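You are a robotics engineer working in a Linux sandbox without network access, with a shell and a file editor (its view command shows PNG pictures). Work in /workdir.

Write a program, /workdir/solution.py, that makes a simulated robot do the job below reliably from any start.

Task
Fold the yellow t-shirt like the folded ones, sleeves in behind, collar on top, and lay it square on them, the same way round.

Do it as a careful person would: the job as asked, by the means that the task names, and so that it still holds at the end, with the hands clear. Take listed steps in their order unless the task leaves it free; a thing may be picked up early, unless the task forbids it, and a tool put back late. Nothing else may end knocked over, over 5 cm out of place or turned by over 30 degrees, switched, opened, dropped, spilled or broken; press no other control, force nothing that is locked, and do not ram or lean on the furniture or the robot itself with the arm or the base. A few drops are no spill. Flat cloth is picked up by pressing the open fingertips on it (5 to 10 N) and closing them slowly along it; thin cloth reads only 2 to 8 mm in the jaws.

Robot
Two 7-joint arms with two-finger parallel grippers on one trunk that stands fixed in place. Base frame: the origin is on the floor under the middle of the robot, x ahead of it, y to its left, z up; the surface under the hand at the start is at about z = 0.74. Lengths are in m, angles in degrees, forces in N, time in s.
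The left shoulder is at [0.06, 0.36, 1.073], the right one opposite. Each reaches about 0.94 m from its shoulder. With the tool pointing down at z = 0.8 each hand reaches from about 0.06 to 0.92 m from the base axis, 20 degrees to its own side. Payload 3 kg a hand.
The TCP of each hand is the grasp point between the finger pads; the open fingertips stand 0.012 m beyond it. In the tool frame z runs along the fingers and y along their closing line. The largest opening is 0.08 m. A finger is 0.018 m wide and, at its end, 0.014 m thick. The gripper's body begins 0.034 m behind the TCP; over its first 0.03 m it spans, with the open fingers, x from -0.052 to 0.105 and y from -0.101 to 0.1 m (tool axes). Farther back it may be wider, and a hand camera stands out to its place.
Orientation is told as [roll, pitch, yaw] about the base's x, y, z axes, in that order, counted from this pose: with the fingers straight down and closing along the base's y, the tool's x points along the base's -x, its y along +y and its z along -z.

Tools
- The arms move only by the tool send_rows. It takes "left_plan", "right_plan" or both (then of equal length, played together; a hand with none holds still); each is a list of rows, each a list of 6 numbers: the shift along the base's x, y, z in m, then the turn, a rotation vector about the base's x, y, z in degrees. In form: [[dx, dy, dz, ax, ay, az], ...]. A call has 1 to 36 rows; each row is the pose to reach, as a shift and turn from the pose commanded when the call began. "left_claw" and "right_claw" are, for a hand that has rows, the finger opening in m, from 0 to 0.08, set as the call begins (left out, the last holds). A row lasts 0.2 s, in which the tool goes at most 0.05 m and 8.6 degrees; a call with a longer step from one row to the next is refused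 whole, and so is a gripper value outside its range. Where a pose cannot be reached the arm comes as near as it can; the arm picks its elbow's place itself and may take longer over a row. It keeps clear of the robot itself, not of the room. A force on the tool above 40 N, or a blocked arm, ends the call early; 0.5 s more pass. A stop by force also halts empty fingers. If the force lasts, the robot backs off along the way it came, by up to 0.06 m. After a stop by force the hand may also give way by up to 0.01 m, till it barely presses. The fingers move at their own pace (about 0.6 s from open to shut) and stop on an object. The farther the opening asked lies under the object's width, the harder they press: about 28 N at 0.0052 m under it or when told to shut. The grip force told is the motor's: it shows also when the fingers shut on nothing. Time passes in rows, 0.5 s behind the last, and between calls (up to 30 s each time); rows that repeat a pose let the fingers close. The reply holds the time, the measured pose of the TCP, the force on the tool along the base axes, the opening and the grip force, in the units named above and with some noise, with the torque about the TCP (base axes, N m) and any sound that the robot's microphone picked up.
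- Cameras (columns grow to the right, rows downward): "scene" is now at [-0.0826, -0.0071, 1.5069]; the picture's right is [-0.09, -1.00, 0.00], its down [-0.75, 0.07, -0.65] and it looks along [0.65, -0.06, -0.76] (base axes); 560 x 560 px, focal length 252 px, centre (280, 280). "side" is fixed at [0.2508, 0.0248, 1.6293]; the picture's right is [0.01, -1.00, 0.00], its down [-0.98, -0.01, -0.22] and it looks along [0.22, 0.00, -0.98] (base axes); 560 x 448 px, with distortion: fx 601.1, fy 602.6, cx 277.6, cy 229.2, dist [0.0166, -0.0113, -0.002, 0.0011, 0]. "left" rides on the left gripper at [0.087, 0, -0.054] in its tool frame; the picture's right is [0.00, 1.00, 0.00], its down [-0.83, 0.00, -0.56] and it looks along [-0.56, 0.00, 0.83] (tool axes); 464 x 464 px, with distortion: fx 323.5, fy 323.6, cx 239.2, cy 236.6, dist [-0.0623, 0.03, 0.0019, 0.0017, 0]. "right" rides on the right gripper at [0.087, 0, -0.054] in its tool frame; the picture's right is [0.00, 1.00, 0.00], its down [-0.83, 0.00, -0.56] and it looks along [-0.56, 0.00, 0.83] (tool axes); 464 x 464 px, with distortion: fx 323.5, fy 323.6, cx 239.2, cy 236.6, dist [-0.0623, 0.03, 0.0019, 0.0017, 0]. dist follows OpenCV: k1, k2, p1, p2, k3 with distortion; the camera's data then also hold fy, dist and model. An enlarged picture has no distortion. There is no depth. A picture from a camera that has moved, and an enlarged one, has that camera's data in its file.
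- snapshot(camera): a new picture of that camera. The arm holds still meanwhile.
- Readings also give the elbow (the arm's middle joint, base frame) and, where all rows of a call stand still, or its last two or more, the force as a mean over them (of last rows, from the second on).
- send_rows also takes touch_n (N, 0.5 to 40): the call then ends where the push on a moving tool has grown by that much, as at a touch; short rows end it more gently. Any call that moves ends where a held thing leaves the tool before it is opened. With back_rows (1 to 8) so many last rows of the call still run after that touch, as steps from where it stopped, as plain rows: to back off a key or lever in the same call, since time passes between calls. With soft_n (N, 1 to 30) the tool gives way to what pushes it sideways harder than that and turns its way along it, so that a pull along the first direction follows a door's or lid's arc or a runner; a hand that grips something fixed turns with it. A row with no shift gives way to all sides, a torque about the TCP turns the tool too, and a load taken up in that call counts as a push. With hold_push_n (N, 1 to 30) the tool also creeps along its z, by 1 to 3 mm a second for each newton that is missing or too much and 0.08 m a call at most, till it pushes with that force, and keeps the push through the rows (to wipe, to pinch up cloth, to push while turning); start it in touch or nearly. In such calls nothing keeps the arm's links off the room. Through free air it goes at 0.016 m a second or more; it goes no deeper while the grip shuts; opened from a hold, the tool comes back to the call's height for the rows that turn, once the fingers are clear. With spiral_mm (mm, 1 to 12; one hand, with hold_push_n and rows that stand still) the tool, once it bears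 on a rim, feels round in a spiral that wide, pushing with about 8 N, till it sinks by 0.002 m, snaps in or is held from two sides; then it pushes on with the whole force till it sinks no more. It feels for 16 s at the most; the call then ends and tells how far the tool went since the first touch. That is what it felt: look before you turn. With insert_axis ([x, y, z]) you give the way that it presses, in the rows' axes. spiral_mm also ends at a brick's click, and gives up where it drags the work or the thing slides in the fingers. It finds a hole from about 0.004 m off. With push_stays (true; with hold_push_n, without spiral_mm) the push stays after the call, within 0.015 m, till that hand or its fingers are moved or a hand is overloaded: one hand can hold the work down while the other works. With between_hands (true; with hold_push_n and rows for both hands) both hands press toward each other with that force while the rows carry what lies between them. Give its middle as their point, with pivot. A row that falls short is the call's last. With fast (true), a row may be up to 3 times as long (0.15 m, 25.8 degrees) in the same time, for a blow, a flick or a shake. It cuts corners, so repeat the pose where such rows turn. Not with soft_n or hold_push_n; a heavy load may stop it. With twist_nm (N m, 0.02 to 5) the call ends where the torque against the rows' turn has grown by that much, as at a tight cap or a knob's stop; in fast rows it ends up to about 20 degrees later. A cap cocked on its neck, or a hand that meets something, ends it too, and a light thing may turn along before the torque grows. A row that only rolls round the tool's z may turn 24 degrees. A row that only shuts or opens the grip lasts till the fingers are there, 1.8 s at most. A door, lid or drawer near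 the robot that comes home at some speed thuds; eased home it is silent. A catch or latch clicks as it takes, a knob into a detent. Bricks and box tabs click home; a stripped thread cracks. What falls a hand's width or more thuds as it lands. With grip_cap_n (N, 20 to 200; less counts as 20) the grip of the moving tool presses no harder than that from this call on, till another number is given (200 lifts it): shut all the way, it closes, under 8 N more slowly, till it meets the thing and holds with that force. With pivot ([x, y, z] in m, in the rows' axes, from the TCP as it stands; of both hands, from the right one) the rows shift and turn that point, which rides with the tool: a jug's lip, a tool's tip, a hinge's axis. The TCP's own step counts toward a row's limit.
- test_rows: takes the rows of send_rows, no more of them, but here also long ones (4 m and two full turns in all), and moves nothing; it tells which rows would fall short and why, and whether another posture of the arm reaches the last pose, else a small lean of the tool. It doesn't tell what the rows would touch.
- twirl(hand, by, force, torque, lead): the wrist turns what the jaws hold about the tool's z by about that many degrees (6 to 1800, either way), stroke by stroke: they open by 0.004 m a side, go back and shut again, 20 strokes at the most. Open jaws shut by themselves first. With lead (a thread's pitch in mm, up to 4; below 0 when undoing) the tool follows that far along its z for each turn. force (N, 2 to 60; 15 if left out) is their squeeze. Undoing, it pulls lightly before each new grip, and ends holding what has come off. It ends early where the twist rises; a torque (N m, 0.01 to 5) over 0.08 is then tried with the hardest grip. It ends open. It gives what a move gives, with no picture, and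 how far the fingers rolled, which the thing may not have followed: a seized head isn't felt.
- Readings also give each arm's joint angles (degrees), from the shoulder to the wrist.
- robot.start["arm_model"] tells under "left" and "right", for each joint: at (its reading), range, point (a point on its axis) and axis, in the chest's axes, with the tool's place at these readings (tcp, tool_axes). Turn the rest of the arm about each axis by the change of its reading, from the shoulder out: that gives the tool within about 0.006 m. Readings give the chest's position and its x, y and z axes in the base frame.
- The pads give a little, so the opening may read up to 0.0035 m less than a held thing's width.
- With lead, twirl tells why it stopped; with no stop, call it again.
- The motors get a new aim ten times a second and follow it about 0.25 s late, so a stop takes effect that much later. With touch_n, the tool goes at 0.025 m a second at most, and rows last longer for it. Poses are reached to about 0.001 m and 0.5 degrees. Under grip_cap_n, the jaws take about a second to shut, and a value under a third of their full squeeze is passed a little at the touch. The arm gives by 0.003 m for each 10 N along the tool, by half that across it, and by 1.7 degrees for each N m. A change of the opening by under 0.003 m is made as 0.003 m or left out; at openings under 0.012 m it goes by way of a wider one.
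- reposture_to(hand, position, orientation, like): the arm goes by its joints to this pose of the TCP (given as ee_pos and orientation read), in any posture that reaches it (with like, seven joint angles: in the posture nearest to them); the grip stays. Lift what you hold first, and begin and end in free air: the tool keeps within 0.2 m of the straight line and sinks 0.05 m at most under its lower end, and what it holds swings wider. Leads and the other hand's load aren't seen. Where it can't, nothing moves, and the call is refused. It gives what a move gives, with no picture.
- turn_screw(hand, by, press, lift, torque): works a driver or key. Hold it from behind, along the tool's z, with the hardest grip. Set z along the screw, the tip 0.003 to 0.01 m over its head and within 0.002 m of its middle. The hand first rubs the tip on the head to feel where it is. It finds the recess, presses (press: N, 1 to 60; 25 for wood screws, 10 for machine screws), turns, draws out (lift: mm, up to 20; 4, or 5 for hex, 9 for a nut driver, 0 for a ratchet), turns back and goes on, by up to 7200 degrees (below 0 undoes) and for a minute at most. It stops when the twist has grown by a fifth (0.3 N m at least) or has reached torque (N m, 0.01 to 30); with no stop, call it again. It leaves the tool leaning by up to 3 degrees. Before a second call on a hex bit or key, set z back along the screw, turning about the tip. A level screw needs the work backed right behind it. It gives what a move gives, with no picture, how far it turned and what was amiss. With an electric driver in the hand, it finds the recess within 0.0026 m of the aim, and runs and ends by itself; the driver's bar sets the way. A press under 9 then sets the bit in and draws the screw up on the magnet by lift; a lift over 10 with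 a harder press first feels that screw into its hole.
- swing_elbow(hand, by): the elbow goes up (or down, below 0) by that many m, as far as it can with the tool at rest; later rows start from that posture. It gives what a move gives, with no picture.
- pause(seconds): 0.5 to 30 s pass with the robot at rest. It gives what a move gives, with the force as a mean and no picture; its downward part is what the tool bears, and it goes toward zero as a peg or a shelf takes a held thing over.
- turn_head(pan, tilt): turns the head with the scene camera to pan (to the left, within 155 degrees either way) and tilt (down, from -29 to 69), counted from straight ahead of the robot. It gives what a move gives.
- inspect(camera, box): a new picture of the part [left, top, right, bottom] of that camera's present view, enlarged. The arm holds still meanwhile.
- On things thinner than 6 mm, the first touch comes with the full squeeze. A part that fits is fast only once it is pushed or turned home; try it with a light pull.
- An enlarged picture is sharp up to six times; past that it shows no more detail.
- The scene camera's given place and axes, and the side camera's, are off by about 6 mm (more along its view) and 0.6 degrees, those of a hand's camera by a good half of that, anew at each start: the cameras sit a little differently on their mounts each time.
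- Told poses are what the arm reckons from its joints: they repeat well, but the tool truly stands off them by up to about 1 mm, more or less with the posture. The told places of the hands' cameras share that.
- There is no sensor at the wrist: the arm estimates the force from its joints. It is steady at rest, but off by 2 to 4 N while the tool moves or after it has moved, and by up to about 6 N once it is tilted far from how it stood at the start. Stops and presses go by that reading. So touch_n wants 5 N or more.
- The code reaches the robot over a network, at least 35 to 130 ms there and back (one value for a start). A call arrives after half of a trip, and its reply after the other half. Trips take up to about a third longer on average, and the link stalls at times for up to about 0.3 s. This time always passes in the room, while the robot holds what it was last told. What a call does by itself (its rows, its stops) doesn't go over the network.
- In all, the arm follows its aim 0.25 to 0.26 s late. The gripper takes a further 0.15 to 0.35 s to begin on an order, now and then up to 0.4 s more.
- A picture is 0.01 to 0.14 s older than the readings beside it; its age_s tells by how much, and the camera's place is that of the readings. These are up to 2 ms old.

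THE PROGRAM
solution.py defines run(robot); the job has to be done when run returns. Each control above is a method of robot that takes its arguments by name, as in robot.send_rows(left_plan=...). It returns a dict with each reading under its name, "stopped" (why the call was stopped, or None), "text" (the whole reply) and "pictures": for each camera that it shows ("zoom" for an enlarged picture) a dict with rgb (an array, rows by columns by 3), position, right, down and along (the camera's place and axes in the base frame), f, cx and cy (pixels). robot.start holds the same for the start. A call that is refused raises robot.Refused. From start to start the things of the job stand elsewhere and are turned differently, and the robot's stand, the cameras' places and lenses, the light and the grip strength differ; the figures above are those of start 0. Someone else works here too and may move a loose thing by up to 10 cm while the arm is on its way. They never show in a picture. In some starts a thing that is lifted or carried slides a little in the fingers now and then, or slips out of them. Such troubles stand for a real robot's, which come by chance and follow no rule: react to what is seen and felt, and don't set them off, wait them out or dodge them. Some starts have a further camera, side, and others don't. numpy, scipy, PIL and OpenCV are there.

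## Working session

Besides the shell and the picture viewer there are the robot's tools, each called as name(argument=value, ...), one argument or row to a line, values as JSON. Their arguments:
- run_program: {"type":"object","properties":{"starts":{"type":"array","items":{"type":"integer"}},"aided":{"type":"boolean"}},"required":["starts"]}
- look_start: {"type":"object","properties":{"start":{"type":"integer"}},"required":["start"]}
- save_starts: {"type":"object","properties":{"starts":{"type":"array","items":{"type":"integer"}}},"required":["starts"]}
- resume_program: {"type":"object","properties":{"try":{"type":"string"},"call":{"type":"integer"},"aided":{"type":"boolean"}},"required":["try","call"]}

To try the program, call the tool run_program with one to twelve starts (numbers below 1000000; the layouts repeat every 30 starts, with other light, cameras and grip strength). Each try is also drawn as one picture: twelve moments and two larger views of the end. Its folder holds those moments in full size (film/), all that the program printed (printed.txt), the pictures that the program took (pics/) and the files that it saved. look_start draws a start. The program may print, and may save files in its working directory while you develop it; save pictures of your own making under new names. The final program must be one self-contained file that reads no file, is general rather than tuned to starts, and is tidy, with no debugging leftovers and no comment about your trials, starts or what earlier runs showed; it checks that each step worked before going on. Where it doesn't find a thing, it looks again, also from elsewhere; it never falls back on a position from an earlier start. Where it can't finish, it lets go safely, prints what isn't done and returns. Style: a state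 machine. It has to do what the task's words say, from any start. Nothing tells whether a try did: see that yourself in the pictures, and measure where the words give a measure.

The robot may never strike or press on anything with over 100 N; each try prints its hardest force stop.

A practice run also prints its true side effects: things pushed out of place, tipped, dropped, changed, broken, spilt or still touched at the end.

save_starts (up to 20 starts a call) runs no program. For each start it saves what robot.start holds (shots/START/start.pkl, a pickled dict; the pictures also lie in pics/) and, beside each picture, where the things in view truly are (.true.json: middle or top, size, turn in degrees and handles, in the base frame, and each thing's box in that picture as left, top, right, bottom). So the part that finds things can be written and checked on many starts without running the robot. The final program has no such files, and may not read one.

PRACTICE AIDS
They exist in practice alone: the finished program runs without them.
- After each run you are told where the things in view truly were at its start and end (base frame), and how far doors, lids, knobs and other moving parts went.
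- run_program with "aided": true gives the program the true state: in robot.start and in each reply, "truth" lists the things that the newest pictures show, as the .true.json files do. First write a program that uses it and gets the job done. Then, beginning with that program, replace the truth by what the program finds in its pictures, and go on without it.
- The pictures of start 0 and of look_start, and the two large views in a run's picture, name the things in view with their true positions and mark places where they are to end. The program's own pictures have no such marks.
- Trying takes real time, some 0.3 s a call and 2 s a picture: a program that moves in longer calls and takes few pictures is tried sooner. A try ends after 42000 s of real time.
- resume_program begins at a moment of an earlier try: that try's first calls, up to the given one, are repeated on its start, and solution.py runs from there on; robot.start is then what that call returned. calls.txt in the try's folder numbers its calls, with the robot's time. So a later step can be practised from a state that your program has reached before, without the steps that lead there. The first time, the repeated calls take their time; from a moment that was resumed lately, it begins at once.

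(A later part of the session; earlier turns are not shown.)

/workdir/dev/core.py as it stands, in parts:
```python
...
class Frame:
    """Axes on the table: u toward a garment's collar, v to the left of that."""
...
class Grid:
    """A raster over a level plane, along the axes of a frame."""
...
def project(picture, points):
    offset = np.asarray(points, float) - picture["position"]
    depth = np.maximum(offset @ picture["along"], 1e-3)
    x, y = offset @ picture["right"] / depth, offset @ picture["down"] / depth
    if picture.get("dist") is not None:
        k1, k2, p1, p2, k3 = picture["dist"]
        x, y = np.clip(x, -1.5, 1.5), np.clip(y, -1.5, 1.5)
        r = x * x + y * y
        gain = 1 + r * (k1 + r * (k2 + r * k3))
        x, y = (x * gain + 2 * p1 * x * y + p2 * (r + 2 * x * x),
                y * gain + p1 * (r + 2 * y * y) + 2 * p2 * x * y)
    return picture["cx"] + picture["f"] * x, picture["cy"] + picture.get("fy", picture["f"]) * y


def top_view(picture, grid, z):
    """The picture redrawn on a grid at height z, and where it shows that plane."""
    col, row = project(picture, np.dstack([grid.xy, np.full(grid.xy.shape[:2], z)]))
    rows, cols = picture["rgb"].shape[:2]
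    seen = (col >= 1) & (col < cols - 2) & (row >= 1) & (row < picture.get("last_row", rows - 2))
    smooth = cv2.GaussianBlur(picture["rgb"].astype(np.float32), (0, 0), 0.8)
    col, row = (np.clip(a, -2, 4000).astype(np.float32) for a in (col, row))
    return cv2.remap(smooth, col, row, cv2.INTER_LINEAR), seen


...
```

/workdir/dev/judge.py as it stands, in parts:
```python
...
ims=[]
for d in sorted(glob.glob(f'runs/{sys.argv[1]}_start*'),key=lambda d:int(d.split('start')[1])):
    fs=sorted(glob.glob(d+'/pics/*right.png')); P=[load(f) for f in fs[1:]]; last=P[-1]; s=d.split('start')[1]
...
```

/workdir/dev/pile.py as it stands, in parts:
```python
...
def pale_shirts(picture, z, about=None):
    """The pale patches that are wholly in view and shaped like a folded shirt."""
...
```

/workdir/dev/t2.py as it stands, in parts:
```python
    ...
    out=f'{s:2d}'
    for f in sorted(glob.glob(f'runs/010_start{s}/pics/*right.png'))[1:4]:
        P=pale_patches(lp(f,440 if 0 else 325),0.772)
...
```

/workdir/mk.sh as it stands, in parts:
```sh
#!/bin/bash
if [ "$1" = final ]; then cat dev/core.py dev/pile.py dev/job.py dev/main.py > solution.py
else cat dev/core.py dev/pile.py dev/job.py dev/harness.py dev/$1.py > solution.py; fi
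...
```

View /workdir/runs/066_start386/film.png

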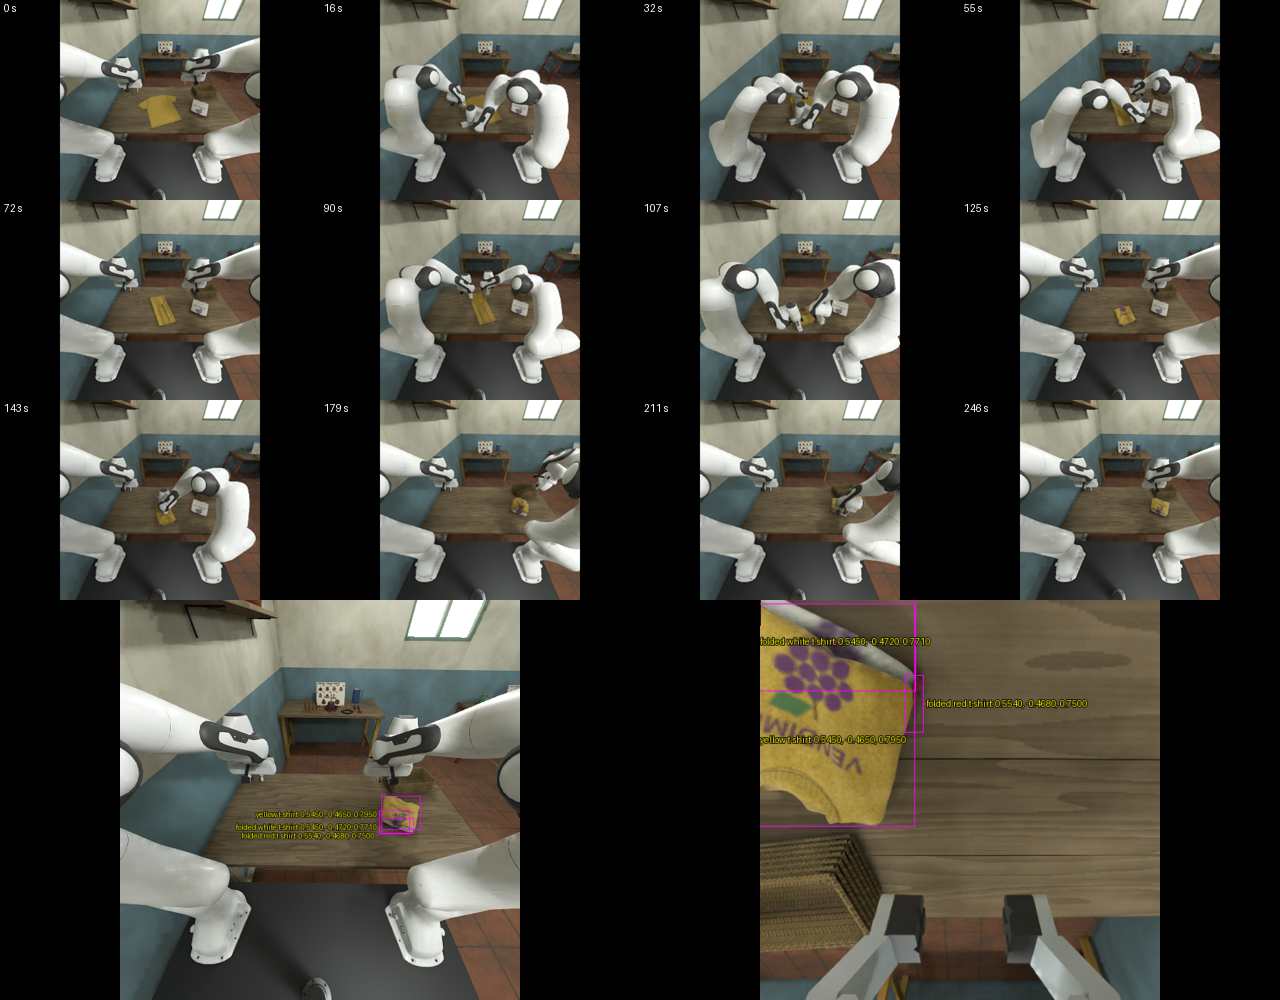

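run_program(
  starts=[367,368,369,370,372,373,374,376,377,378,379,380],
)

```text
start 367: the program ran to its end; ended at 254 s after 164 calls; force stops 0; side effects: none; picture: runs/067_start367/film.png
truly, at the start (base frame, m): yellow t-shirt middle [0.546, -0.055, 0.742], its own corners (two of the hem, then the upper outer ends) [[0.317, -0.225, 0.742], [0.312, 0.108, 0.742], [0.657, 0.199, 0.743], [0.664, -0.306, 0.743]], the middle of its top edge [0.749, -0.052, 0.742], 100% lying open; folded white t-shirt middle [0.418, -0.551, 0.771], turned -74.0 degrees; folded red t-shirt middle [0.427, -0.539, 0.75], turned -77.0 degrees
truly, at the end (base frame, m): yellow t-shirt middle [0.403, -0.546, 0.795], its own corners (two of the hem, then the upper outer ends) [[0.48, -0.487, 0.789], [0.478, -0.526, 0.8], [0.43, -0.482, 0.808], [0.358, -0.481, 0.783]], the middle of its top edge [0.513, -0.539, 0.784], 27% lying open; folded white t-shirt middle [0.418, -0.551, 0.771], turned -74.0 degrees; folded red t-shirt middle [0.427, -0.539, 0.75], turned -77.0 degrees
The shirt lies folded on the pile.

start 368: the program ran to its end; ended at 242 s after 162 calls; force stops 0; side effects: none; picture: runs/067_start368/film.png
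truly, at the start (base frame, m): yellow t-shirt middle [0.536, -0.117, 0.742], its own corners (two of the hem, then the upper outer ends) [[0.329, -0.313, 0.742], [0.284, 0.017, 0.742], [0.616, 0.149, 0.743], [0.684, -0.352, 0.743]], the middle of its top edge [0.737, -0.09, 0.742], 100% lying open; folded white t-shirt middle [0.462, -0.554, 0.771], turned -104.0 degrees; folded red t-shirt middle [0.472, -0.555, 0.75], turned -106.0 degrees
truly, at the end (base frame, m): yellow t-shirt middle [0.444, -0.544, 0.794], its own corners (two of the hem, then the upper outer ends) [[0.541, -0.555, 0.793], [0.533, -0.584, 0.791], [0.494, -0.5, 0.8], [0.419, -0.509, 0.794]], the middle of its top edge [0.549, -0.563, 0.791], 25% lying open; folded white t-shirt middle [0.462, -0.554, 0.771], turned -104.0 degrees; folded red t-shirt middle [0.472, -0.555, 0.75], turned -106.0 degrees
The shirt lies folded on the pile.

start 369: the program ran to its end; ended at 240 s after 160 calls; force stops 0; side effects: none; picture: runs/067_start369/film.png
truly, at the start (base frame, m): yellow t-shirt middle [0.549, 0.029, 0.742], its own corners (two of the hem, then the upper outer ends) [[0.356, -0.182, 0.742], [0.288, 0.144, 0.742], [0.61, 0.299, 0.743], [0.71, -0.194, 0.742]], the middle of its top edge [0.748, 0.07, 0.742], 100% lying open; folded white t-shirt middle [0.528, -0.529, 0.771], turned -85.0 degrees; folded red t-shirt middle [0.54, -0.521, 0.75], turned -87.0 degrees
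truly, at the end (base frame, m): yellow t-shirt middle [0.516, -0.522, 0.794], its own corners (two of the hem, then the upper outer ends) [[0.596, -0.481, 0.795], [0.606, -0.544, 0.79], [0.544, -0.474, 0.808], [0.493, -0.447, 0.79]], the middle of its top edge [0.623, -0.505, 0.783], 27% lying open; folded white t-shirt middle [0.528, -0.529, 0.771], turned -85.0 degrees; folded red t-shirt middle [0.54, -0.521, 0.75], turned -87.0 degrees
The shirt lies folded on the pile.

start 370: the program ran to its end; ended at 263 s after 159 calls; force stops 0; side effects: none; picture: runs/067_start370/film.png
truly, at the start (base frame, m): yellow t-shirt middle [0.543, -0.038, 0.742], its own corners (two of the hem, then the upper outer ends) [[0.287, -0.163, 0.742], [0.343, 0.165, 0.742], [0.699, 0.191, 0.743], [0.613, -0.306, 0.743]], the middle of its top edge [0.743, -0.073, 0.742], 100% lying open; folded white t-shirt middle [0.457, -0.482, 0.771], turned -67.0 degrees; folded red t-shirt middle [0.465, -0.475, 0.75], turned -69.0 degrees
truly, at the end (base frame, m): yellow t-shirt middle [0.443, -0.485, 0.793], its own corners (two of the hem, then the upper outer ends) [[0.528, -0.436, 0.797], [0.532, -0.466, 0.793], [0.461, -0.424, 0.802], [0.392, -0.439, 0.791]], the middle of its top edge [0.543, -0.439, 0.79], 26% lying open; folded white t-shirt middle [0.457, -0.482, 0.771], turned -66.0 degrees; folded red t-shirt middle [0.465, -0.475, 0.75], turned -69.0 degrees
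The shirt lies folded on the pile.

start 372: the program ran to its end; ended at 230 s after 155 calls; force stops 0; side effects: none; picture: runs/067_start372/film.png
truly, at the start (base frame, m): yellow t-shirt middle [0.566, 0.069, 0.742], its own corners (two of the hem, then the upper outer ends) [[0.313, -0.062, 0.742], [0.361, 0.268, 0.742], [0.717, 0.302, 0.743], [0.643, -0.197, 0.743]], the middle of its top edge [0.767, 0.039, 0.742], 100% lying open; folded white t-shirt middle [0.543, -0.373, 0.771], turned -61.0 degrees; folded red t-shirt middle [0.549, -0.368, 0.75], turned -64.0 degrees
truly, at the end (base frame, m): yellow t-shirt middle [0.525, -0.378, 0.793], its own corners (two of the hem, then the upper outer ends) [[0.6, -0.315, 0.795], [0.594, -0.344, 0.797], [0.535, -0.323, 0.805], [0.458, -0.333, 0.791]], the middle of its top edge [0.622, -0.319, 0.79], 28% lying open; folded white t-shirt middle [0.543, -0.373, 0.771], turned -61.0 degrees; folded red t-shirt middle [0.549, -0.368, 0.75], turned -64.0 degrees
The shirt lies folded on the pile.

start 373: the program ran to its end; ended at 251 s after 158 calls; force stops 0; side effects: none; picture: runs/067_start373/film.png
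truly, at the start (base frame, m): yellow t-shirt middle [0.561, -0.004, 0.742], its own corners (two of the hem, then the upper outer ends) [[0.336, -0.179, 0.742], [0.324, 0.154, 0.742], [0.667, 0.253, 0.743], [0.685, -0.251, 0.743]], the middle of its top edge [0.764, 0.004, 0.742], 100% lying open; folded white t-shirt middle [0.448, -0.564, 0.771], turned -67.0 degrees; folded red t-shirt middle [0.455, -0.557, 0.75], turned -69.0 degrees
truly, at the end (base frame, m): yellow t-shirt middle [0.43, -0.566, 0.794], its own corners (two of the hem, then the upper outer ends) [[0.515, -0.522, 0.792], [0.511, -0.544, 0.795], [0.443, -0.502, 0.807], [0.379, -0.519, 0.791]], the middle of its top edge [0.526, -0.524, 0.783], 26% lying open; folded white t-shirt middle [0.448, -0.564, 0.771], turned -67.0 degrees; folded red t-shirt middle [0.455, -0.557, 0.75], turned -69.0 degrees
The shirt lies folded on the pile.

start 374: the program ran to its end; ended at 256 s after 164 calls; force stops 0; side effects: none; picture: runs/067_start374/film.png
truly, at the start (base frame, m): yellow t-shirt middle [0.489, -0.097, 0.742], its own corners (two of the hem, then the upper outer ends) [[0.25, -0.252, 0.742], [0.266, 0.08, 0.742], [0.616, 0.149, 0.743], [0.591, -0.355, 0.743]], the middle of its top edge [0.692, -0.107, 0.742], 100% lying open; folded white t-shirt middle [0.441, -0.578, 0.771], turned -105.0 degrees; folded red t-shirt middle [0.45, -0.577, 0.75], turned -108.0 degrees
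truly, at the end (base frame, m): yellow t-shirt middle [0.429, -0.572, 0.794], its own corners (two of the hem, then the upper outer ends) [[0.512, -0.595, 0.797], [0.507, -0.612, 0.792], [0.473, -0.523, 0.803], [0.434, -0.49, 0.783]], the middle of its top edge [0.525, -0.591, 0.783], 26% lying open; folded white t-shirt middle [0.441, -0.578, 0.771], turned -105.0 degrees; folded red t-shirt middle [0.45, -0.577, 0.75], turned -108.0 degrees
The shirt lies folded on the pile.

start 376: the program ran to its end; ended at 253 s after 156 calls; force stops 0; side effects: none; picture: runs/067_start376/film.png
truly, at the start (base frame, m): yellow t-shirt middle [0.528, -0.042, 0.742], its own corners (two of the hem, then the upper outer ends) [[0.332, -0.249, 0.742], [0.269, 0.078, 0.742], [0.593, 0.228, 0.742], [0.689, -0.268, 0.743]], the middle of its top edge [0.727, -0.003, 0.742], 100% lying open; folded white t-shirt middle [0.495, -0.558, 0.771], turned -81.0 degrees; folded red t-shirt middle [0.506, -0.546, 0.75], turned -83.0 degrees
truly, at the end (base frame, m): yellow t-shirt middle [0.476, -0.555, 0.794], its own corners (two of the hem, then the upper outer ends) [[0.565, -0.525, 0.792], [0.562, -0.575, 0.795], [0.5, -0.503, 0.802], [0.443, -0.476, 0.779]], the middle of its top edge [0.588, -0.545, 0.783], 28% lying open; folded white t-shirt middle [0.495, -0.558, 0.771], turned -81.0 degrees; folded red t-shirt middle [0.506, -0.546, 0.75], turned -83.0 degrees
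The shirt lies folded on the pile.

start 377: the program ran to its end; ended at 251 s after 167 calls; force stops 0; side effects: none; picture: runs/067_start377/film.png
truly, at the start (base frame, m): yellow t-shirt middle [0.532, -0.066, 0.742], its own corners (two of the hem, then the upper outer ends) [[0.311, -0.246, 0.742], [0.291, 0.087, 0.742], [0.63, 0.193, 0.742], [0.662, -0.31, 0.743]], the middle of its top edge [0.735, -0.053, 0.742], 100% lying open; folded white t-shirt middle [0.554, -0.437, 0.771], turned -97.0 degrees; folded red t-shirt middle [0.564, -0.44, 0.75], turned -99.0 degrees
truly, at the end (base frame, m): yellow t-shirt middle [0.543, -0.431, 0.794], its own corners (two of the hem, then the upper outer ends) [[0.657, -0.4, 0.789], [0.627, -0.462, 0.787], [0.581, -0.4, 0.8], [0.519, -0.367, 0.79]], the middle of its top edge [0.648, -0.426, 0.797], 27% lying open; folded white t-shirt middle [0.554, -0.437, 0.771], turned -97.0 degrees; folded red t-shirt middle [0.564, -0.44, 0.75], turned -99.0 degrees
The shirt lies folded on the pile.

start 378: the program ran to its end; ended at 250 s after 160 calls; force stops 0; side effects: none; picture: runs/067_start378/film.png
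truly, at the start (base frame, m): yellow t-shirt middle [0.562, 0.027, 0.742], its own corners (two of the hem, then the upper outer ends) [[0.319, -0.123, 0.742], [0.343, 0.209, 0.742], [0.694, 0.27, 0.743], [0.659, -0.233, 0.743]], the middle of its top edge [0.764, 0.012, 0.742], 100% lying open; folded white t-shirt middle [0.463, -0.47, 0.771], turned -74.0 degrees; folded red t-shirt middle [0.473, -0.458, 0.75], turned -77.0 degrees
truly, at the end (base frame, m): yellow t-shirt middle [0.449, -0.472, 0.794], its own corners (two of the hem, then the upper outer ends) [[0.536, -0.437, 0.798], [0.545, -0.475, 0.789], [0.468, -0.412, 0.805], [0.421, -0.412, 0.791]], the middle of its top edge [0.551, -0.443, 0.793], 25% lying open; folded white t-shirt middle [0.463, -0.47, 0.771], turned -74.0 degrees; folded red t-shirt middle [0.473, -0.458, 0.75], turned -77.0 degrees
The shirt lies folded on the pile.

start 379: the program ran to its end; ended at 253 s after 162 calls; force stops 0; side effects: none; picture: runs/067_start379/film.png
truly, at the start (base frame, m): yellow t-shirt middle [0.568, -0.042, 0.742], its own corners (two of the hem, then the upper outer ends) [[0.345, -0.219, 0.742], [0.329, 0.114, 0.742], [0.671, 0.216, 0.743], [0.695, -0.288, 0.743]], the middle of its top edge [0.771, -0.032, 0.742], 100% lying open; folded white t-shirt middle [0.471, -0.521, 0.771], turned -78.0 degrees; folded red t-shirt middle [0.482, -0.509, 0.75], turned -81.0 degrees
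truly, at the end (base frame, m): yellow t-shirt middle [0.457, -0.52, 0.794], its own corners (two of the hem, then the upper outer ends) [[0.544, -0.502, 0.798], [0.545, -0.531, 0.797], [0.484, -0.454, 0.804], [0.414, -0.472, 0.791]], the middle of its top edge [0.563, -0.497, 0.785], 26% lying open; folded white t-shirt middle [0.471, -0.521, 0.771], turned -78.0 degrees; folded red t-shirt middle [0.482, -0.509, 0.75], turned -81.0 degrees
The shirt lies folded on the pile.

start 380: the program ran to its end; ended at 272 s after 173 calls; force stops 0; side effects: none; picture: runs/067_start380/film.png
truly, at the start (base frame, m): yellow t-shirt middle [0.492, -0.007, 0.742], its own corners (two of the hem, then the upper outer ends) [[0.269, -0.185, 0.742], [0.252, 0.148, 0.742], [0.594, 0.251, 0.743], [0.62, -0.253, 0.743]], the middle of its top edge [0.695, 0.004, 0.742], 100% lying open; folded white t-shirt middle [0.528, -0.578, 0.771], turned -116.0 degrees; folded red t-shirt middle [0.537, -0.574, 0.75], turned -119.0 degrees
truly, at the end (base frame, m): yellow t-shirt middle [0.521, -0.579, 0.794], its own corners (two of the hem, then the upper outer ends) [[0.619, -0.587, 0.787], [0.577, -0.623, 0.791], [0.582, -0.562, 0.805], [0.536, -0.503, 0.787]], the middle of its top edge [0.619, -0.63, 0.783], 28% lying open; folded white t-shirt middle [0.528, -0.578, 0.771], turned -116.0 degrees; folded red t-shirt middle [0.537, -0.574, 0.75], turned -119.0 degrees
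The shirt lies folded on the pile.
```

```bash
cd /workdir; python3 dev/judge.py 067; ls runs/067_start367 runs/067_start367/film
```

```text
367 size 221x192 pile 225x184 mid [-1.  4.] turn 0.8 corners 10 box [ 1. -3. -0. 11.] out 4 The shirt li
368 size 211x178 pile 221x180 mid [-9.  5.] turn 0.9 corners 16 box [ -6.   5. -14.   7.] out 2 The shirt li
369 size 217x191 pile 221x180 mid [2. 5.] turn 4.8 corners 19 box [-2. -3.  5. 13.] out 1 The shirt li
370 size 217x180 pile 219x179 mid [-4.  0.] turn -3.1 corners 10 box [-6. -3. -5.  2.] out 1 The shirt li
372 size 219x188 pile 219x179 mid [-5.  1.] turn 0.6 corners 7 box [-6. -5. -5.  5.] out 1 The shirt li
373 size 220x183 pile 221x181 mid [-5.  1.] turn 0.0 corners 6 box [-5. -0. -5.  2.] out 1 The shirt li
374 size 222x182 pile 223x183 mid [-1.  1.] turn 2.0 corners 6 box [-0.  2.  3.  9.] out 5 The shirt li
376 size 229x191 pile 222x182 mid [-6.  4.] turn 0.0 corners 9 box [-10.  -1.  -1.  11.] out 2 The shirt li
377 size 210x201 pile 222x181 mid [-0.  3.] turn 5.4 corners 22 box [ 3. -9. -1. 17.] out 2 The shirt li
378 size 206x179 pile 218x177 mid [-6.  1.] turn -3.0 corners 17 box [-5. -5. -9.  2.] out 3 The shirt li
379 size 224x176 pile 223x182 mid [-1.  2.] turn 0.5 corners 6 box [-2.  5. -0. -0.] out 1 The shirt li
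380 size 224x199 pile 223x183 mid [ 6. -5.] turn 3.8 corners 20 box [  1. -13.   7.  13.] out 5 The shirt li
runs/067_start367:
calls.txt
film
film.png
pics
printed.txt
solution.py

runs/067_start367/film:
00_0s.png
01_15s.png
02_37s.png
03_60s.png
04_76s.png
05_94s.png
06_112s.png
07_127s.png
08_151s.png
09_189s.png
10_222s.png
11_254s.png
```

View /workdir/pics/m.png

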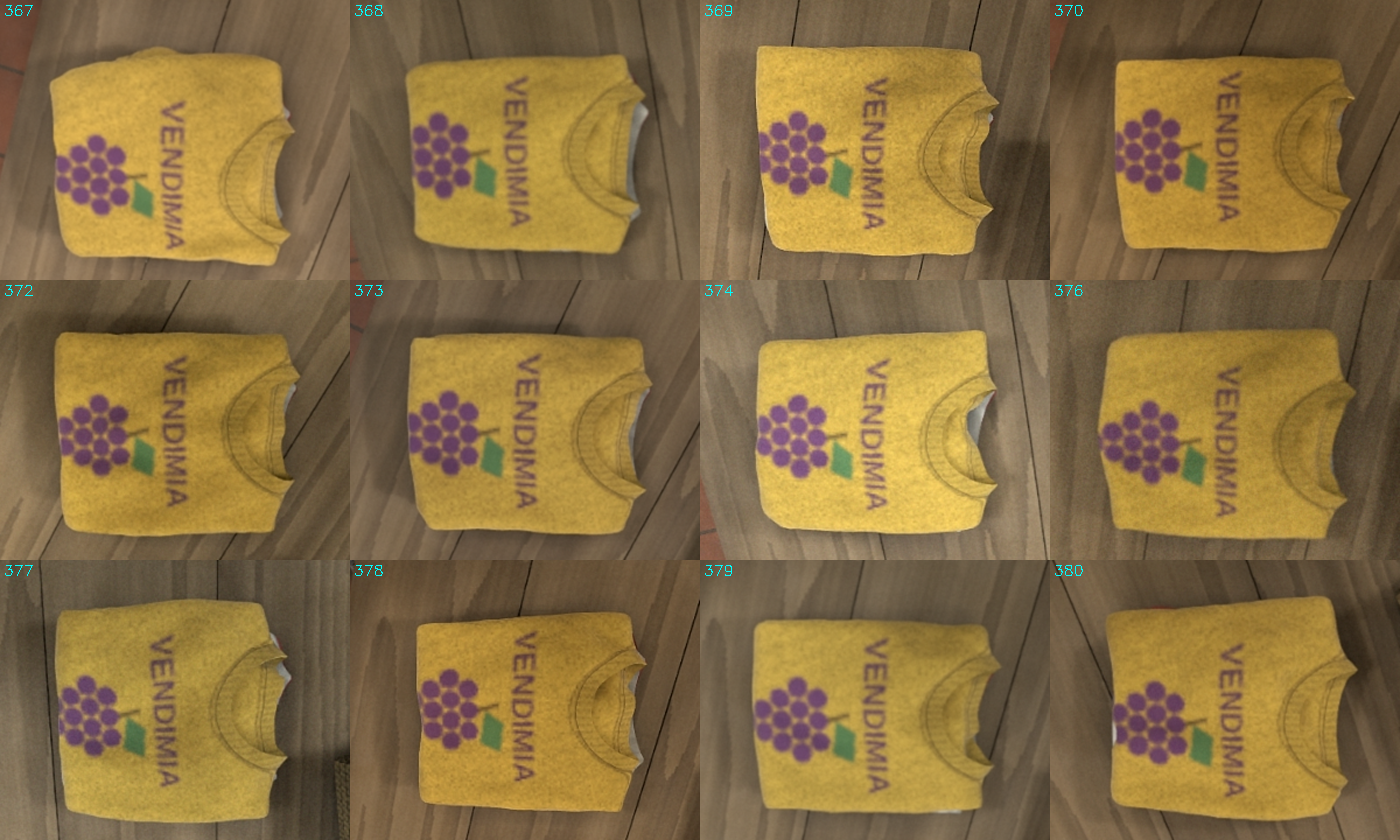

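```bash
cd /workdir; cat > dev/before.py <<'EOF'
"""before.py RUN : the pile from above before the shirt is laid, and the last head picture, for each try"""
import sys,glob,json,cv2,numpy as np
exec(open('dev/core.py').read()+open('dev/pile.py').read())
def load(f):
    p=json.load(open(f[:-3]+'json')); p['rgb']=cv2.imread(f)[...,::-1]
    for k in ('position','right','down','along'): p[k]=np.array(p[k],float)
    p['last_row']=310; return p
ims=[]
for d in sorted(glob.glob(f'runs/{sys.argv[1]}_start*'),key=lambda d:int(d.split('start')[1])):
    P=[load(f) for f in sorted(glob.glob(d+'/pics/*right.png'))[1:]]; last=P[-1]; s=d.split('start')[1]
    near=[p for p in P if abs(p['position'][2]-1.15)<0.005 and np.linalg.norm(p['position'][:2]-last['position'][:2])<0.13]
    hits=[(p,v[0]) for p,v in ((p,pale_shirts(p,0.771,0)) for p in near) if v]
    p,pile=hits[-1]
    g=Grid(Frame(pile.frame.origin,0),(-0.16,0.16),(-0.16,0.16),0.0014)
    row=[]
    for pic,z in ((p,0.775),(last,0.797)):
        im=top_view(pic,g,z)[0][::-1,::-1,::-1]
        row.append(np.clip(im*min(2.0,max(1,190/np.percentile(im[...,2],97))),0,255).astype('u1'))
    im=np.hstack(row).copy(); cv2.putText(im,s,(3,15),0,0.5,(255,255,0),1); ims.append(im)
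cv2.imwrite('pics/b.png',np.vstack([np.hstack(ims[i:i+3]) for i in range(0,len(ims),3)]))
ims=[]
for d in sorted(glob.glob(f'runs/{sys.argv[1]}_start*'),key=lambda d:int(d.split('start')[1])):
    im=cv2.imread(d+'/film.png')[600:1000,760:1160]; im=cv2.resize(im,(350,350)); cv2.putText(im,d.split('start')[1],(3,15),0,0.5,(255,255,0),1); ims.append(im)
cv2.imwrite('pics/e.png',np.vstack([np.hstack(ims[i:i+4]) for i in range(0,len(ims),4)]))
EOF
python3 dev/before.py 067; sed -n 420,800p solution.py
```

```text
            picture[key] = np.array(picture[key], float)
        tips = self.place(hand) + self.turn(hand).apply([-0.009, 0.0, -TIP])
        expected = np.array(project(picture, tips))
        found = fingertip_pixel(picture, self.gap(hand)) if calibrate else None
        if found is not None:
            self.lens_shifts[hand].append((expected - found) * ((tips - picture["position"]) @ picture["along"])
                                          / picture["f"])
        if self.lens_shifts[hand]:
            right, down = np.median(self.lens_shifts[hand], 0)
            picture["position"] = picture["position"] + right * picture["right"] + down * picture["down"]
        picture["last_row"] = expected[1] - 24
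        return picture

    def head_picture(self, pan=None):
        """The head camera's picture, after a turn of the head where a pan is given."""
        if pan is not None:
            self.now = self.robot.turn_head(pan=pan, tilt=52)
        self.head = self.robot.snapshot(camera="scene")["pictures"]["scene"]
        return self.head

    def head_zoom(self, around):
        """The head camera's picture, enlarged on an outline and its surroundings."""
        col, row = project(self.head, np.c_[around, np.full(len(around), TABLE)])
        half = max(np.ptp(col), np.ptp(row)) / 2 + 0.14 * self.head["f"]
        middle = np.array([col.min() + col.max(), row.min() + row.max()]) / 2
        size = np.array(self.head["rgb"].shape[1::-1])
        box = [*np.maximum(middle - half, 0), *np.minimum(middle + half, size)]
        return self.robot.inspect(camera="scene", box=[int(value) for value in box])["pictures"]["zoom"]


# ---------------------------------------------------------------- the shirt

class Shirt:
    """The open shirt's outline and measures, in a frame at the middle of its hem."""

    def __init__(self, outline):
        middle = area_and_middle(outline)[1]

        def symmetry(angle):
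            frame = Frame(middle, angle)
            return overlap(outline, frame.world(frame.local(outline) * [1, -1]))

        angle = max(np.arange(-90, 90, 4.0), key=symmetry)
        angle = max(angle + np.arange(-3, 3.1, 0.5), key=symmetry)
        self.symmetry = symmetry(angle)
        points = Frame(middle, angle).local(outline)
        sleeves_ahead = points[np.argmax(np.abs(points[:, 1])), 0] > 0
        frame = Frame(middle, angle if sleeves_ahead else wrap(angle + 180))
        self.frame = frame.moved((edge(frame.local(outline), 0, -1, -0.08, 0.08), 0))
        self.points = points = self.frame.local(outline)
        self.length = points[:, 0].max()
        self.body = {side: edge(points, 1, side, 0.02, 0.08) for side in (1, -1)}
        self.cuff, self.seam = {}, {}
        for side in (1, -1):
            tip = points[np.argmax(side * points[:, 1])]
            top = band(points[points[:, 0] > tip[0]], 1, tip[1] - side * 0.012, tip[1] - side * 0.08)
            line = np.polyfit(top[:, 1], top[:, 0], 1)
            self.cuff[side] = np.array([np.polyval(line, tip[1]), tip[1]])
            self.seam[side] = heading(bearing([-side * line[0], -side]))

    def is_open(self):
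        return (self.symmetry > 0.93 and all(side * (self.cuff[side][1] - self.body[side]) > 0.04
                                             and self.seam[side][0] > 0.1 for side in (1, -1)))

    def silhouette(self, folds):
        """The outline with the sides folded in along the lines v = folds[side]."""
        return np.c_[self.points[:, 0], np.clip(self.points[:, 1], folds.get(-1, -1), folds.get(1, 1))]

    def locate(self, outline, folds):
        """Find the shirt's frame again in a new outline; tells how well the outline fits."""
        model = self.silhouette(folds)
        frame = lay_over(model, outline, self.frame.angle + np.arange(-45, 46, 3))
        free = (self.points[:, 1] > folds.get(-1, -1) + 0.03) & (self.points[:, 1] < folds.get(1, 1) - 0.03)
        self.frame = snap_to(self.points[free], outline, frame)
        return overlap(self.frame.world(model), outline)


# ---------------------------------------------------------------- folded shirts

def pale_mask(rgb, seen):
    """Where things are paler than the wood, as the top shirt of the pile is."""
    share = blue_share(rgb)
    wooden = seen & (yellowness(rgb) > 0.05) & ~yellow_mask(rgb, seen)
    if wooden.sum() < 50:
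        return np.zeros_like(seen)
    wood = np.median(share[wooden])
    pale = seen & (share > wood + 0.035)
    if pale.sum() < 50:
        return pale
    return ndimage.binary_opening(seen & (share > (wood + np.percentile(share[pale], 35)) / 2), iterations=2)


def pale_patches(picture, z, step=0.002):
    """Outlines of the pale patches on the table, each with whether it is wholly in view."""
    grid = Grid(Frame(), (0.2, 0.95), WORK_Y, step)
    rgb, seen = top_view(picture, grid, z)
    seen[[0, -1]] = seen[:, [0, -1]] = False
    labels, count = ndimage.label(ndimage.binary_closing(pale_mask(rgb, seen), iterations=2))
    sizes = np.bincount(labels.ravel()) * step ** 2
    patches = [ndimage.binary_fill_holes(labels == label) for label in np.argsort(-sizes)
               if label and 0.008 < sizes[label] < 0.09]
    return [(grid.outline(patch), not (ndimage.binary_dilation(patch, iterations=3) & ~seen).any())
            for patch in patches]


class Folded:
    """A folded shirt: its outline, its size and a frame at its middle.

    Its collar is at the end that lies nearest to a given direction, else at the one with the neck's notch.
    """

    def __init__(self, outline, about=None):
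        self.outline, rim = outline, hull(outline)
        middle = area_and_middle(rim)[1]
        ends = wrap(cv2.minAreaRect(rim.astype(np.float32))[2] + np.arange(4) * 90.0)
        angle = max(ends, key=lambda end: self.notch(Frame(middle, end)) if about is None else -abs(wrap(end - about)))
        for _ in range(2):
            points = Frame(middle, angle).local(rim)
            near, far = ([edge(points, 1, side, low, low + 0.03) for side in (1, -1)] for low in (-0.075, 0.035))
            left, right = (edge(points, 0, -1, low, low + 0.03) for low in (0.025, -0.055))
            angle += (2 * bearing([0.11, np.mean(far) - np.mean(near)]) + bearing([0.08, right - left])) / 3
        points = Frame(middle, angle).local(rim)
        back, front = (edge(points, 0, end, -0.04, 0.04) for end in (-1, 1))
        right, left = (edge(points, 1, side, -0.07, 0.07) for side in (-1, 1))
        self.frame = Frame(middle, angle).moved(((back + front) / 2, (left + right) / 2))
        self.length, self.width = front - back, left - right
        self.fill = area_and_middle(rim)[0] / (self.length * self.width)

    def notch(self, frame):
        """How deep the outline is cut in at the middle of the end that a frame points to."""
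        return (edge(frame.local(hull(self.outline)), 0, 1, -0.02, 0.02)
                - edge(frame.local(self.outline), 0, 1, -0.02, 0.02))

    def size(self):
        return np.array([self.length, self.width])

    def sticks_out(self):
        """How far the outline goes beyond the shirt's rectangle."""
        return (np.abs(self.frame.local(self.outline)) - self.size() / 2).max()

    def off(self, pile):
        """The widest step between this shirt's edges and a pile's."""
        signs = np.array([(1, 1), (1, -1), (-1, 1), (-1, -1)])
        corners = pile.frame.local(self.frame.world(signs * self.size() / 2))
        return np.abs(corners - signs * pile.size() / 2).max()

    def print_on(self, picture, z, limit):
        """The places on the yellow shirt's top that are less yellow than limit times the rest, and their share."""
        grid = Grid(self.frame, (-0.16, 0.16), (-0.16, 0.16), 0.002)
        rgb, seen = top_view(picture, grid, z)
        inside = ndimage.binary_erosion(grid.fill(hull(self.outline)), iterations=8) & seen
        printed = inside & (yellowness(rgb) < limit * np.median(yellowness(rgb)[inside]))
        return self.frame.local(grid.xy[printed]), printed.sum() / max(inside.sum(), 1)

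    def shows_front(self, picture, z, least):
        """Whether the chest print covers this share of the top, on the half away from the collar."""
        places, share = self.print_on(picture, z, 0.5)
        return share > least and places[:, 0].mean() < 0

    def print_width(self, picture, z):
        """How wide the chest print shows; a pleat or a sleeve over the front narrows it."""
        places = band(self.print_on(picture, z, 0.8)[0], 0, -0.16, 0.05)
        return np.ptp(np.percentile(places[:, 1], [2, 98]))

    def leaves_bare(self, picture, z):
        """Whether a broad strip of the pale shirt below shows beside this one."""
        grid = Grid(self.frame, (-0.16, 0.16), (-0.14, 0.14), 0.002)
        rgb, seen = top_view(picture, grid, z)
        covered = grid.fill(hull(self.outline))
        bare = pale_mask(rgb, seen) & ~covered & (rgb[..., 1] > 0.6 * np.median(rgb[covered, 1]))
        return ndimage.binary_opening(bare, np.ones((12, 12))).any()


def pale_shirts(picture, z, about=None):
    """The pale patches that are wholly in view and shaped like a folded shirt."""
    shirts = []
    for outline, whole in pale_patches(picture, z):
        sides = cv2.minAreaRect(outline.astype(np.float32))[1]
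        if whole and min(sides) > 0.15 and area_and_middle(outline)[0] > 0.8 * np.prod(sides):
            shirts.append(Folded(outline, about))
    return shirts


# ---------------------------------------------------------------- handling cloth

class Pinch:
    """A pinch across the cloth's edge, at a point where the edge faces a compass direction.

    The outer fingertip covers the edge by a little, or stands a little off it; the inner
    one comes down on the anchor, the point of the cloth that then stays with the hand.
    """

    def __init__(self, at, outward, yaw, opening, cover):
        self.at, self.outward, self.yaw = np.array(at, float), outward, yaw
        self.opening, self.cover = opening, cover

    def anchor(self):
        return self.at - heading(self.outward) * (self.cover + self.opening)

    def pose(self, z, aside=0.0):
        middle = self.at - heading(self.outward) * (self.cover + self.opening / 2)
        return pose(middle - aside * heading(self.yaw), z, self.yaw)

    def arc(self, hinge, slack, landing, spread=0.0, tilt=0.0):
        """Poses that turn the pinched cloth over a hinge, whose u points to the pinch."""
        reach, along = hinge.local(self.anchor())
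        reach = max(reach, 0.01)
        lead = hinge.local(self.pose(0)[0][:2]) - [slack + reach, along]
        twist = wrap(self.outward - hinge.angle)
        poses = []
        for part in np.arange(1, 15) / 14:
            cos, sin = np.cos(np.pi * part), np.sin(np.pi * part)
            xy = hinge.world([slack + reach * cos, along] + lead * max(0.0, 1 - 2 * part))
            place, turn = pose(xy, TABLE + TIP + 0.002 + 0.7 * reach * sin + landing * part,
                               self.yaw - twist * (1 - cos), spread * min(1.0, 2 * part), self.yaw)
            poses.append((place, leaning(tilt * part ** 2, hinge.angle) * turn))
        return poses


class Hands:
    """Pinching, turning over, laying and flattening cloth."""

    def __init__(self, rig):
        self.rig = rig

    def aim(self, pinches, outline, z, folded=False):
        """Hover over the pinches and correct each by its hand's camera; tells the mean correction."""
        hover, aside = (0.085, 0.02) if folded else (0.065, 0.0)
        self.rig.go({hand: pinch.pose(z + TIP + hover, aside) for hand, pinch in pinches.items()},
                    claws={hand: pinch.opening for hand, pinch in pinches.items()})
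        shifts = []
        for hand, pinch in pinches.items():
            picture = self.rig.hand_picture(hand, calibrate=True)
            shift, agreement = shift_between(outline, picture, pinch.at, z, folded)
            shifts.append(shift)
            if agreement < 0.92 or np.abs(shift).max() > 0.04 or np.linalg.norm(shift - shifts[0]) > 0.03:
                raise Trouble("the shirt does not lie where it was seen")
            pinch.at += shift
        return np.mean(shifts, 0)

    def press(self, hands, force, least=-np.inf):
        """Lower the fingertips with this force until they bear on something, and push with no less than least."""
        rig = self.rig
        for _ in range(3):
            heights = {hand: rig.place(hand)[2] for hand in hands}
            rig.stay(hands, 7, hold_push_n=force)
            if all(heights[hand] - rig.place(hand)[2] < 0.022 and rig.push(hand) > least for hand in hands):
                return

    def pinch(self, pinches, z, folded=False):
        """Press the open fingertips on the cloth and shut them, till each hand holds as much as it should.

        A hand that gets too little tries farther in; one that stalls on a wad tries a smaller bite.
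        """
        rig, waiting, thickness = self.rig, dict(pinches), THICK if folded else THIN
        for tries_left in (2, 1, 0):
            rig.follow({hand: [pinch.pose(z + TIP + 0.03), pinch.pose(z + TIP + 0.003)]
                        for hand, pinch in waiting.items()})
            force = FIRM_PRESS + float(np.clip(max(map(rig.push, waiting)), 0, 2)) if folded else PRESS
            self.press(waiting, force, force - 1.5 if folded else -np.inf)
            rig.stay(waiting, 2, claw=0, hold_push_n=force)
            waiting = {hand: pinch for hand, pinch in waiting.items()
                       if rig.bulk(hand) <= thickness[0] or rig.gap(hand) >= thickness[1]}
            if not waiting:
                return
            stalled = [hand for hand in waiting if rig.gap(hand) >= thickness[1]]
            rig.follow({hand: 3 * [rig.raised(hand, 0.003)] for hand in waiting})
            if not tries_left:
                break
            for hand, pinch in waiting.items():
                if hand in stalled:
                    pinch.opening -= 0.004
                else:
                    pinch.cover += 0.005
                rig.stay([hand], 1, claw=pinch.opening)
            rig.go({hand: rig.raised(hand, 0.03) for hand in waiting})
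        if not all(rig.holds(hand) for hand in pinches):
            raise Trouble("the cloth could not be pinched")

    def turn_over(self, pinches, hinge, arcs, opening=0.02, sweep=0.05, lean=0.0, per_call=MOST_ROWS):
        """Carry the pinches along their arcs, let go and stroke the cloth's ends flat.

        If the cloth slips out of a hand on the way up it is laid back, else the other hand takes it over.
        """
        rig = self.rig
        first = {hand: rig.raised(hand, 0.004) for hand in arcs}
        if not rig.follow(arcs, within=0.025, per_call=per_call):
            hand = max(arcs, key=rig.holds)
            passed = int(np.argmin([np.linalg.norm(place - rig.place(hand)) for place, _ in arcs[hand]]))
            if passed < len(arcs[hand]) / 2:
                rig.follow({hand: arc[:passed][::-1] + [first[hand]] for hand, arc in arcs.items()}, within=0.025)
                self.release({hand: (first[hand], pinch.outward) for hand, pinch in pinches.items()}, 0.02, 0.035)
                raise Trouble("the cloth was not carried over")
            if not rig.follow({hand: arc[passed:] for hand, arc in arcs.items()}, within=0.025, per_call=per_call):
                raise Trouble("the cloth was not carried over")
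        self.release({hand: (arcs[hand][-1], 2 * hinge.angle + 180 - pinch.outward)
                      for hand, pinch in pinches.items()}, opening, sweep, lean, per_call)
        self.withdraw()

    def release(self, ends, opening, sweep=0.0, lean=0.0, per_call=MOST_ROWS):
        """Open the fingers a little, stroke each pinched edge flat and lift off, away from the trunk.

        Each stroke goes from a pose toward a compass direction, the fingertips swinging ahead by lean.
        """
        rig = self.rig
        rig.stay(ends, 1, claw=opening)
        rig.follow({hand: [(place + [*heading(way) * far, up], leaning(lean, way) * turn)
                           for far, up in ((sweep / 4, 0), (sweep, 0), (sweep + 0.012, 0.025))]
                    for hand, ((place, turn), way) in ends.items()}, stride=0.02, within=0.025, per_call=per_call)
        ahead = np.clip(0.35 - max(rig.place(hand)[0] for hand in ends), 0, 0.04)
        rig.follow({hand: [rig.raised(hand, place[2] + 0.06 - rig.place(hand)[2], ahead)]
                    for hand, ((place, _), _) in ends.items()}, stride=0.03, within=0.025, per_call=per_call)

    def pull(self, pinches, distance):
        """Slide the cloth over the table by its pinched edge."""
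        paths = {hand: [pose(pinch.pose(0)[0][:2] + heading(pinch.outward) * distance * part,
                             TABLE + TIP + 0.014, pinch.yaw) for part in (0.2, 1)] for hand, pinch in pinches.items()}
        if not self.rig.follow(paths, stride=0.02, within=0.025):
            raise Trouble("the shirt was not pulled nearer")
        self.release({hand: (paths[hand][-1], pinch.outward) for hand, pinch in pinches.items()}, 0.02, 0.035)
        self.withdraw()

    def carry(self, frame, length):
        """Take the hanging shirt over the collar end of its place; tells whether it got there."""
        rig = self.rig
        start, over = rig.place("right"), frame.world((length / 2 - BOW, 0))
        first, last = rig.now["right_orientation"][2], wrap(frame.angle - 90)
        path = [pose(start[:2] + (over - start[:2]) * part, start[2], first + (last - first) * part)
                for part in (0.25, 0.5, 0.75, 1, 1)]
        return rig.follow({"right": path}, stride=0.03, within=0.025, per_call=LADEN_ROWS) and rig.holds("right")

    def lay(self, frame, length, z):
        """Draw the hanging shirt back over its place, so that it lies down from the collar on, and let go."""
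        rig, yaw = self.rig, frame.angle - 90
        first, high = length / 2 - BOW, length - CARRY_BITE + 0.015
        last, low = CARRY_BITE - GATHERED - length / 2, 0.03
        curve = [(first + (last + 0.024 - first) * np.sin(angle), low + (high - low) * np.cos(angle))
                 for angle in np.linspace(0, np.pi / 2, 7)]
        path = [roomy_pose(frame.world((u, 0)), z + TIP + height, yaw) for u, height in curve + [(last, low)]]
        if not rig.follow({"right": path}, stride=0.02, per_call=LADEN_ROWS):
            raise Trouble("the folded shirt was not laid down")
        self.release({"right": (path[-1], frame.angle + 180)}, 0.024)

    def spread(self, packet, z):
        """Smooth lengthwise creases out of a folded shirt by opening the fingers on it."""
        rig, yaw = self.rig, packet.frame.angle
        for u in (0.0, 0.25):
            xy = packet.frame.world((u * packet.length, 0))
            above = roomy_pose(xy, z + TIP + 0.08, yaw)
            rig.go({"right": above}, claws={"right": 0.035})
            rig.go({"right": roomy_pose(xy, z + TIP + 0.04, yaw)})
            self.press(["right"], PRESS)
            rig.stay(["right"], 2, claw=WIDE_OPEN)
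            rig.go({"right": above})

    def draw_out(self, frame, distance, z, firm=False):
        """Set the fingertips on a folded shirt at a frame, and draw them along its u.

        A light stroke opens a pleat; a firm one takes the shirt along.
        """
        rig, yaw = self.rig, (frame.angle + 135) % 180 - 135
        rig.follow({"right": [roomy_pose(frame.origin, z + TIP + height, yaw) for height in (0.08, 0.04)]},
                   claws={"right": 0.06 if firm else 0.04})
        self.press(["right"], PAT if firm else PRESS, PAT - 2 if firm else -np.inf)
        rig.follow({"right": [roomy_pose(frame.world((distance, 0)), rig.place("right")[2], yaw)]}, stride=0.005)
        rig.go({"right": rig.raised("right", 0.05)})

    def pat(self, pile, z):
        """Flatten the shirt on a pile with the open fingertips, row by row from its fold to its collar."""
        rig, path = self.rig, []
        for row, u in enumerate((-0.4, -0.18, 0.05, 0.29)):
            for side in (1, -1) if row % 2 else (-1, 1):
                xy = pile.frame.world((u * pile.length, side * ((pile.width - WIDE_OPEN) / 2 - 0.023)))
                above, onto = (roomy_pose(xy, z + TIP + height, pile.frame.angle) for height in (0.075, 0.042))
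                rig.follow({"right": path + [above, onto]}, claws={"right": WIDE_OPEN})
                self.press(["right"], PAT)
                path = [above]
        rig.follow({"right": path})

    def let_go(self, z):
        """Put down what the hands hold, on a surface at about this height, and take them clear."""
```

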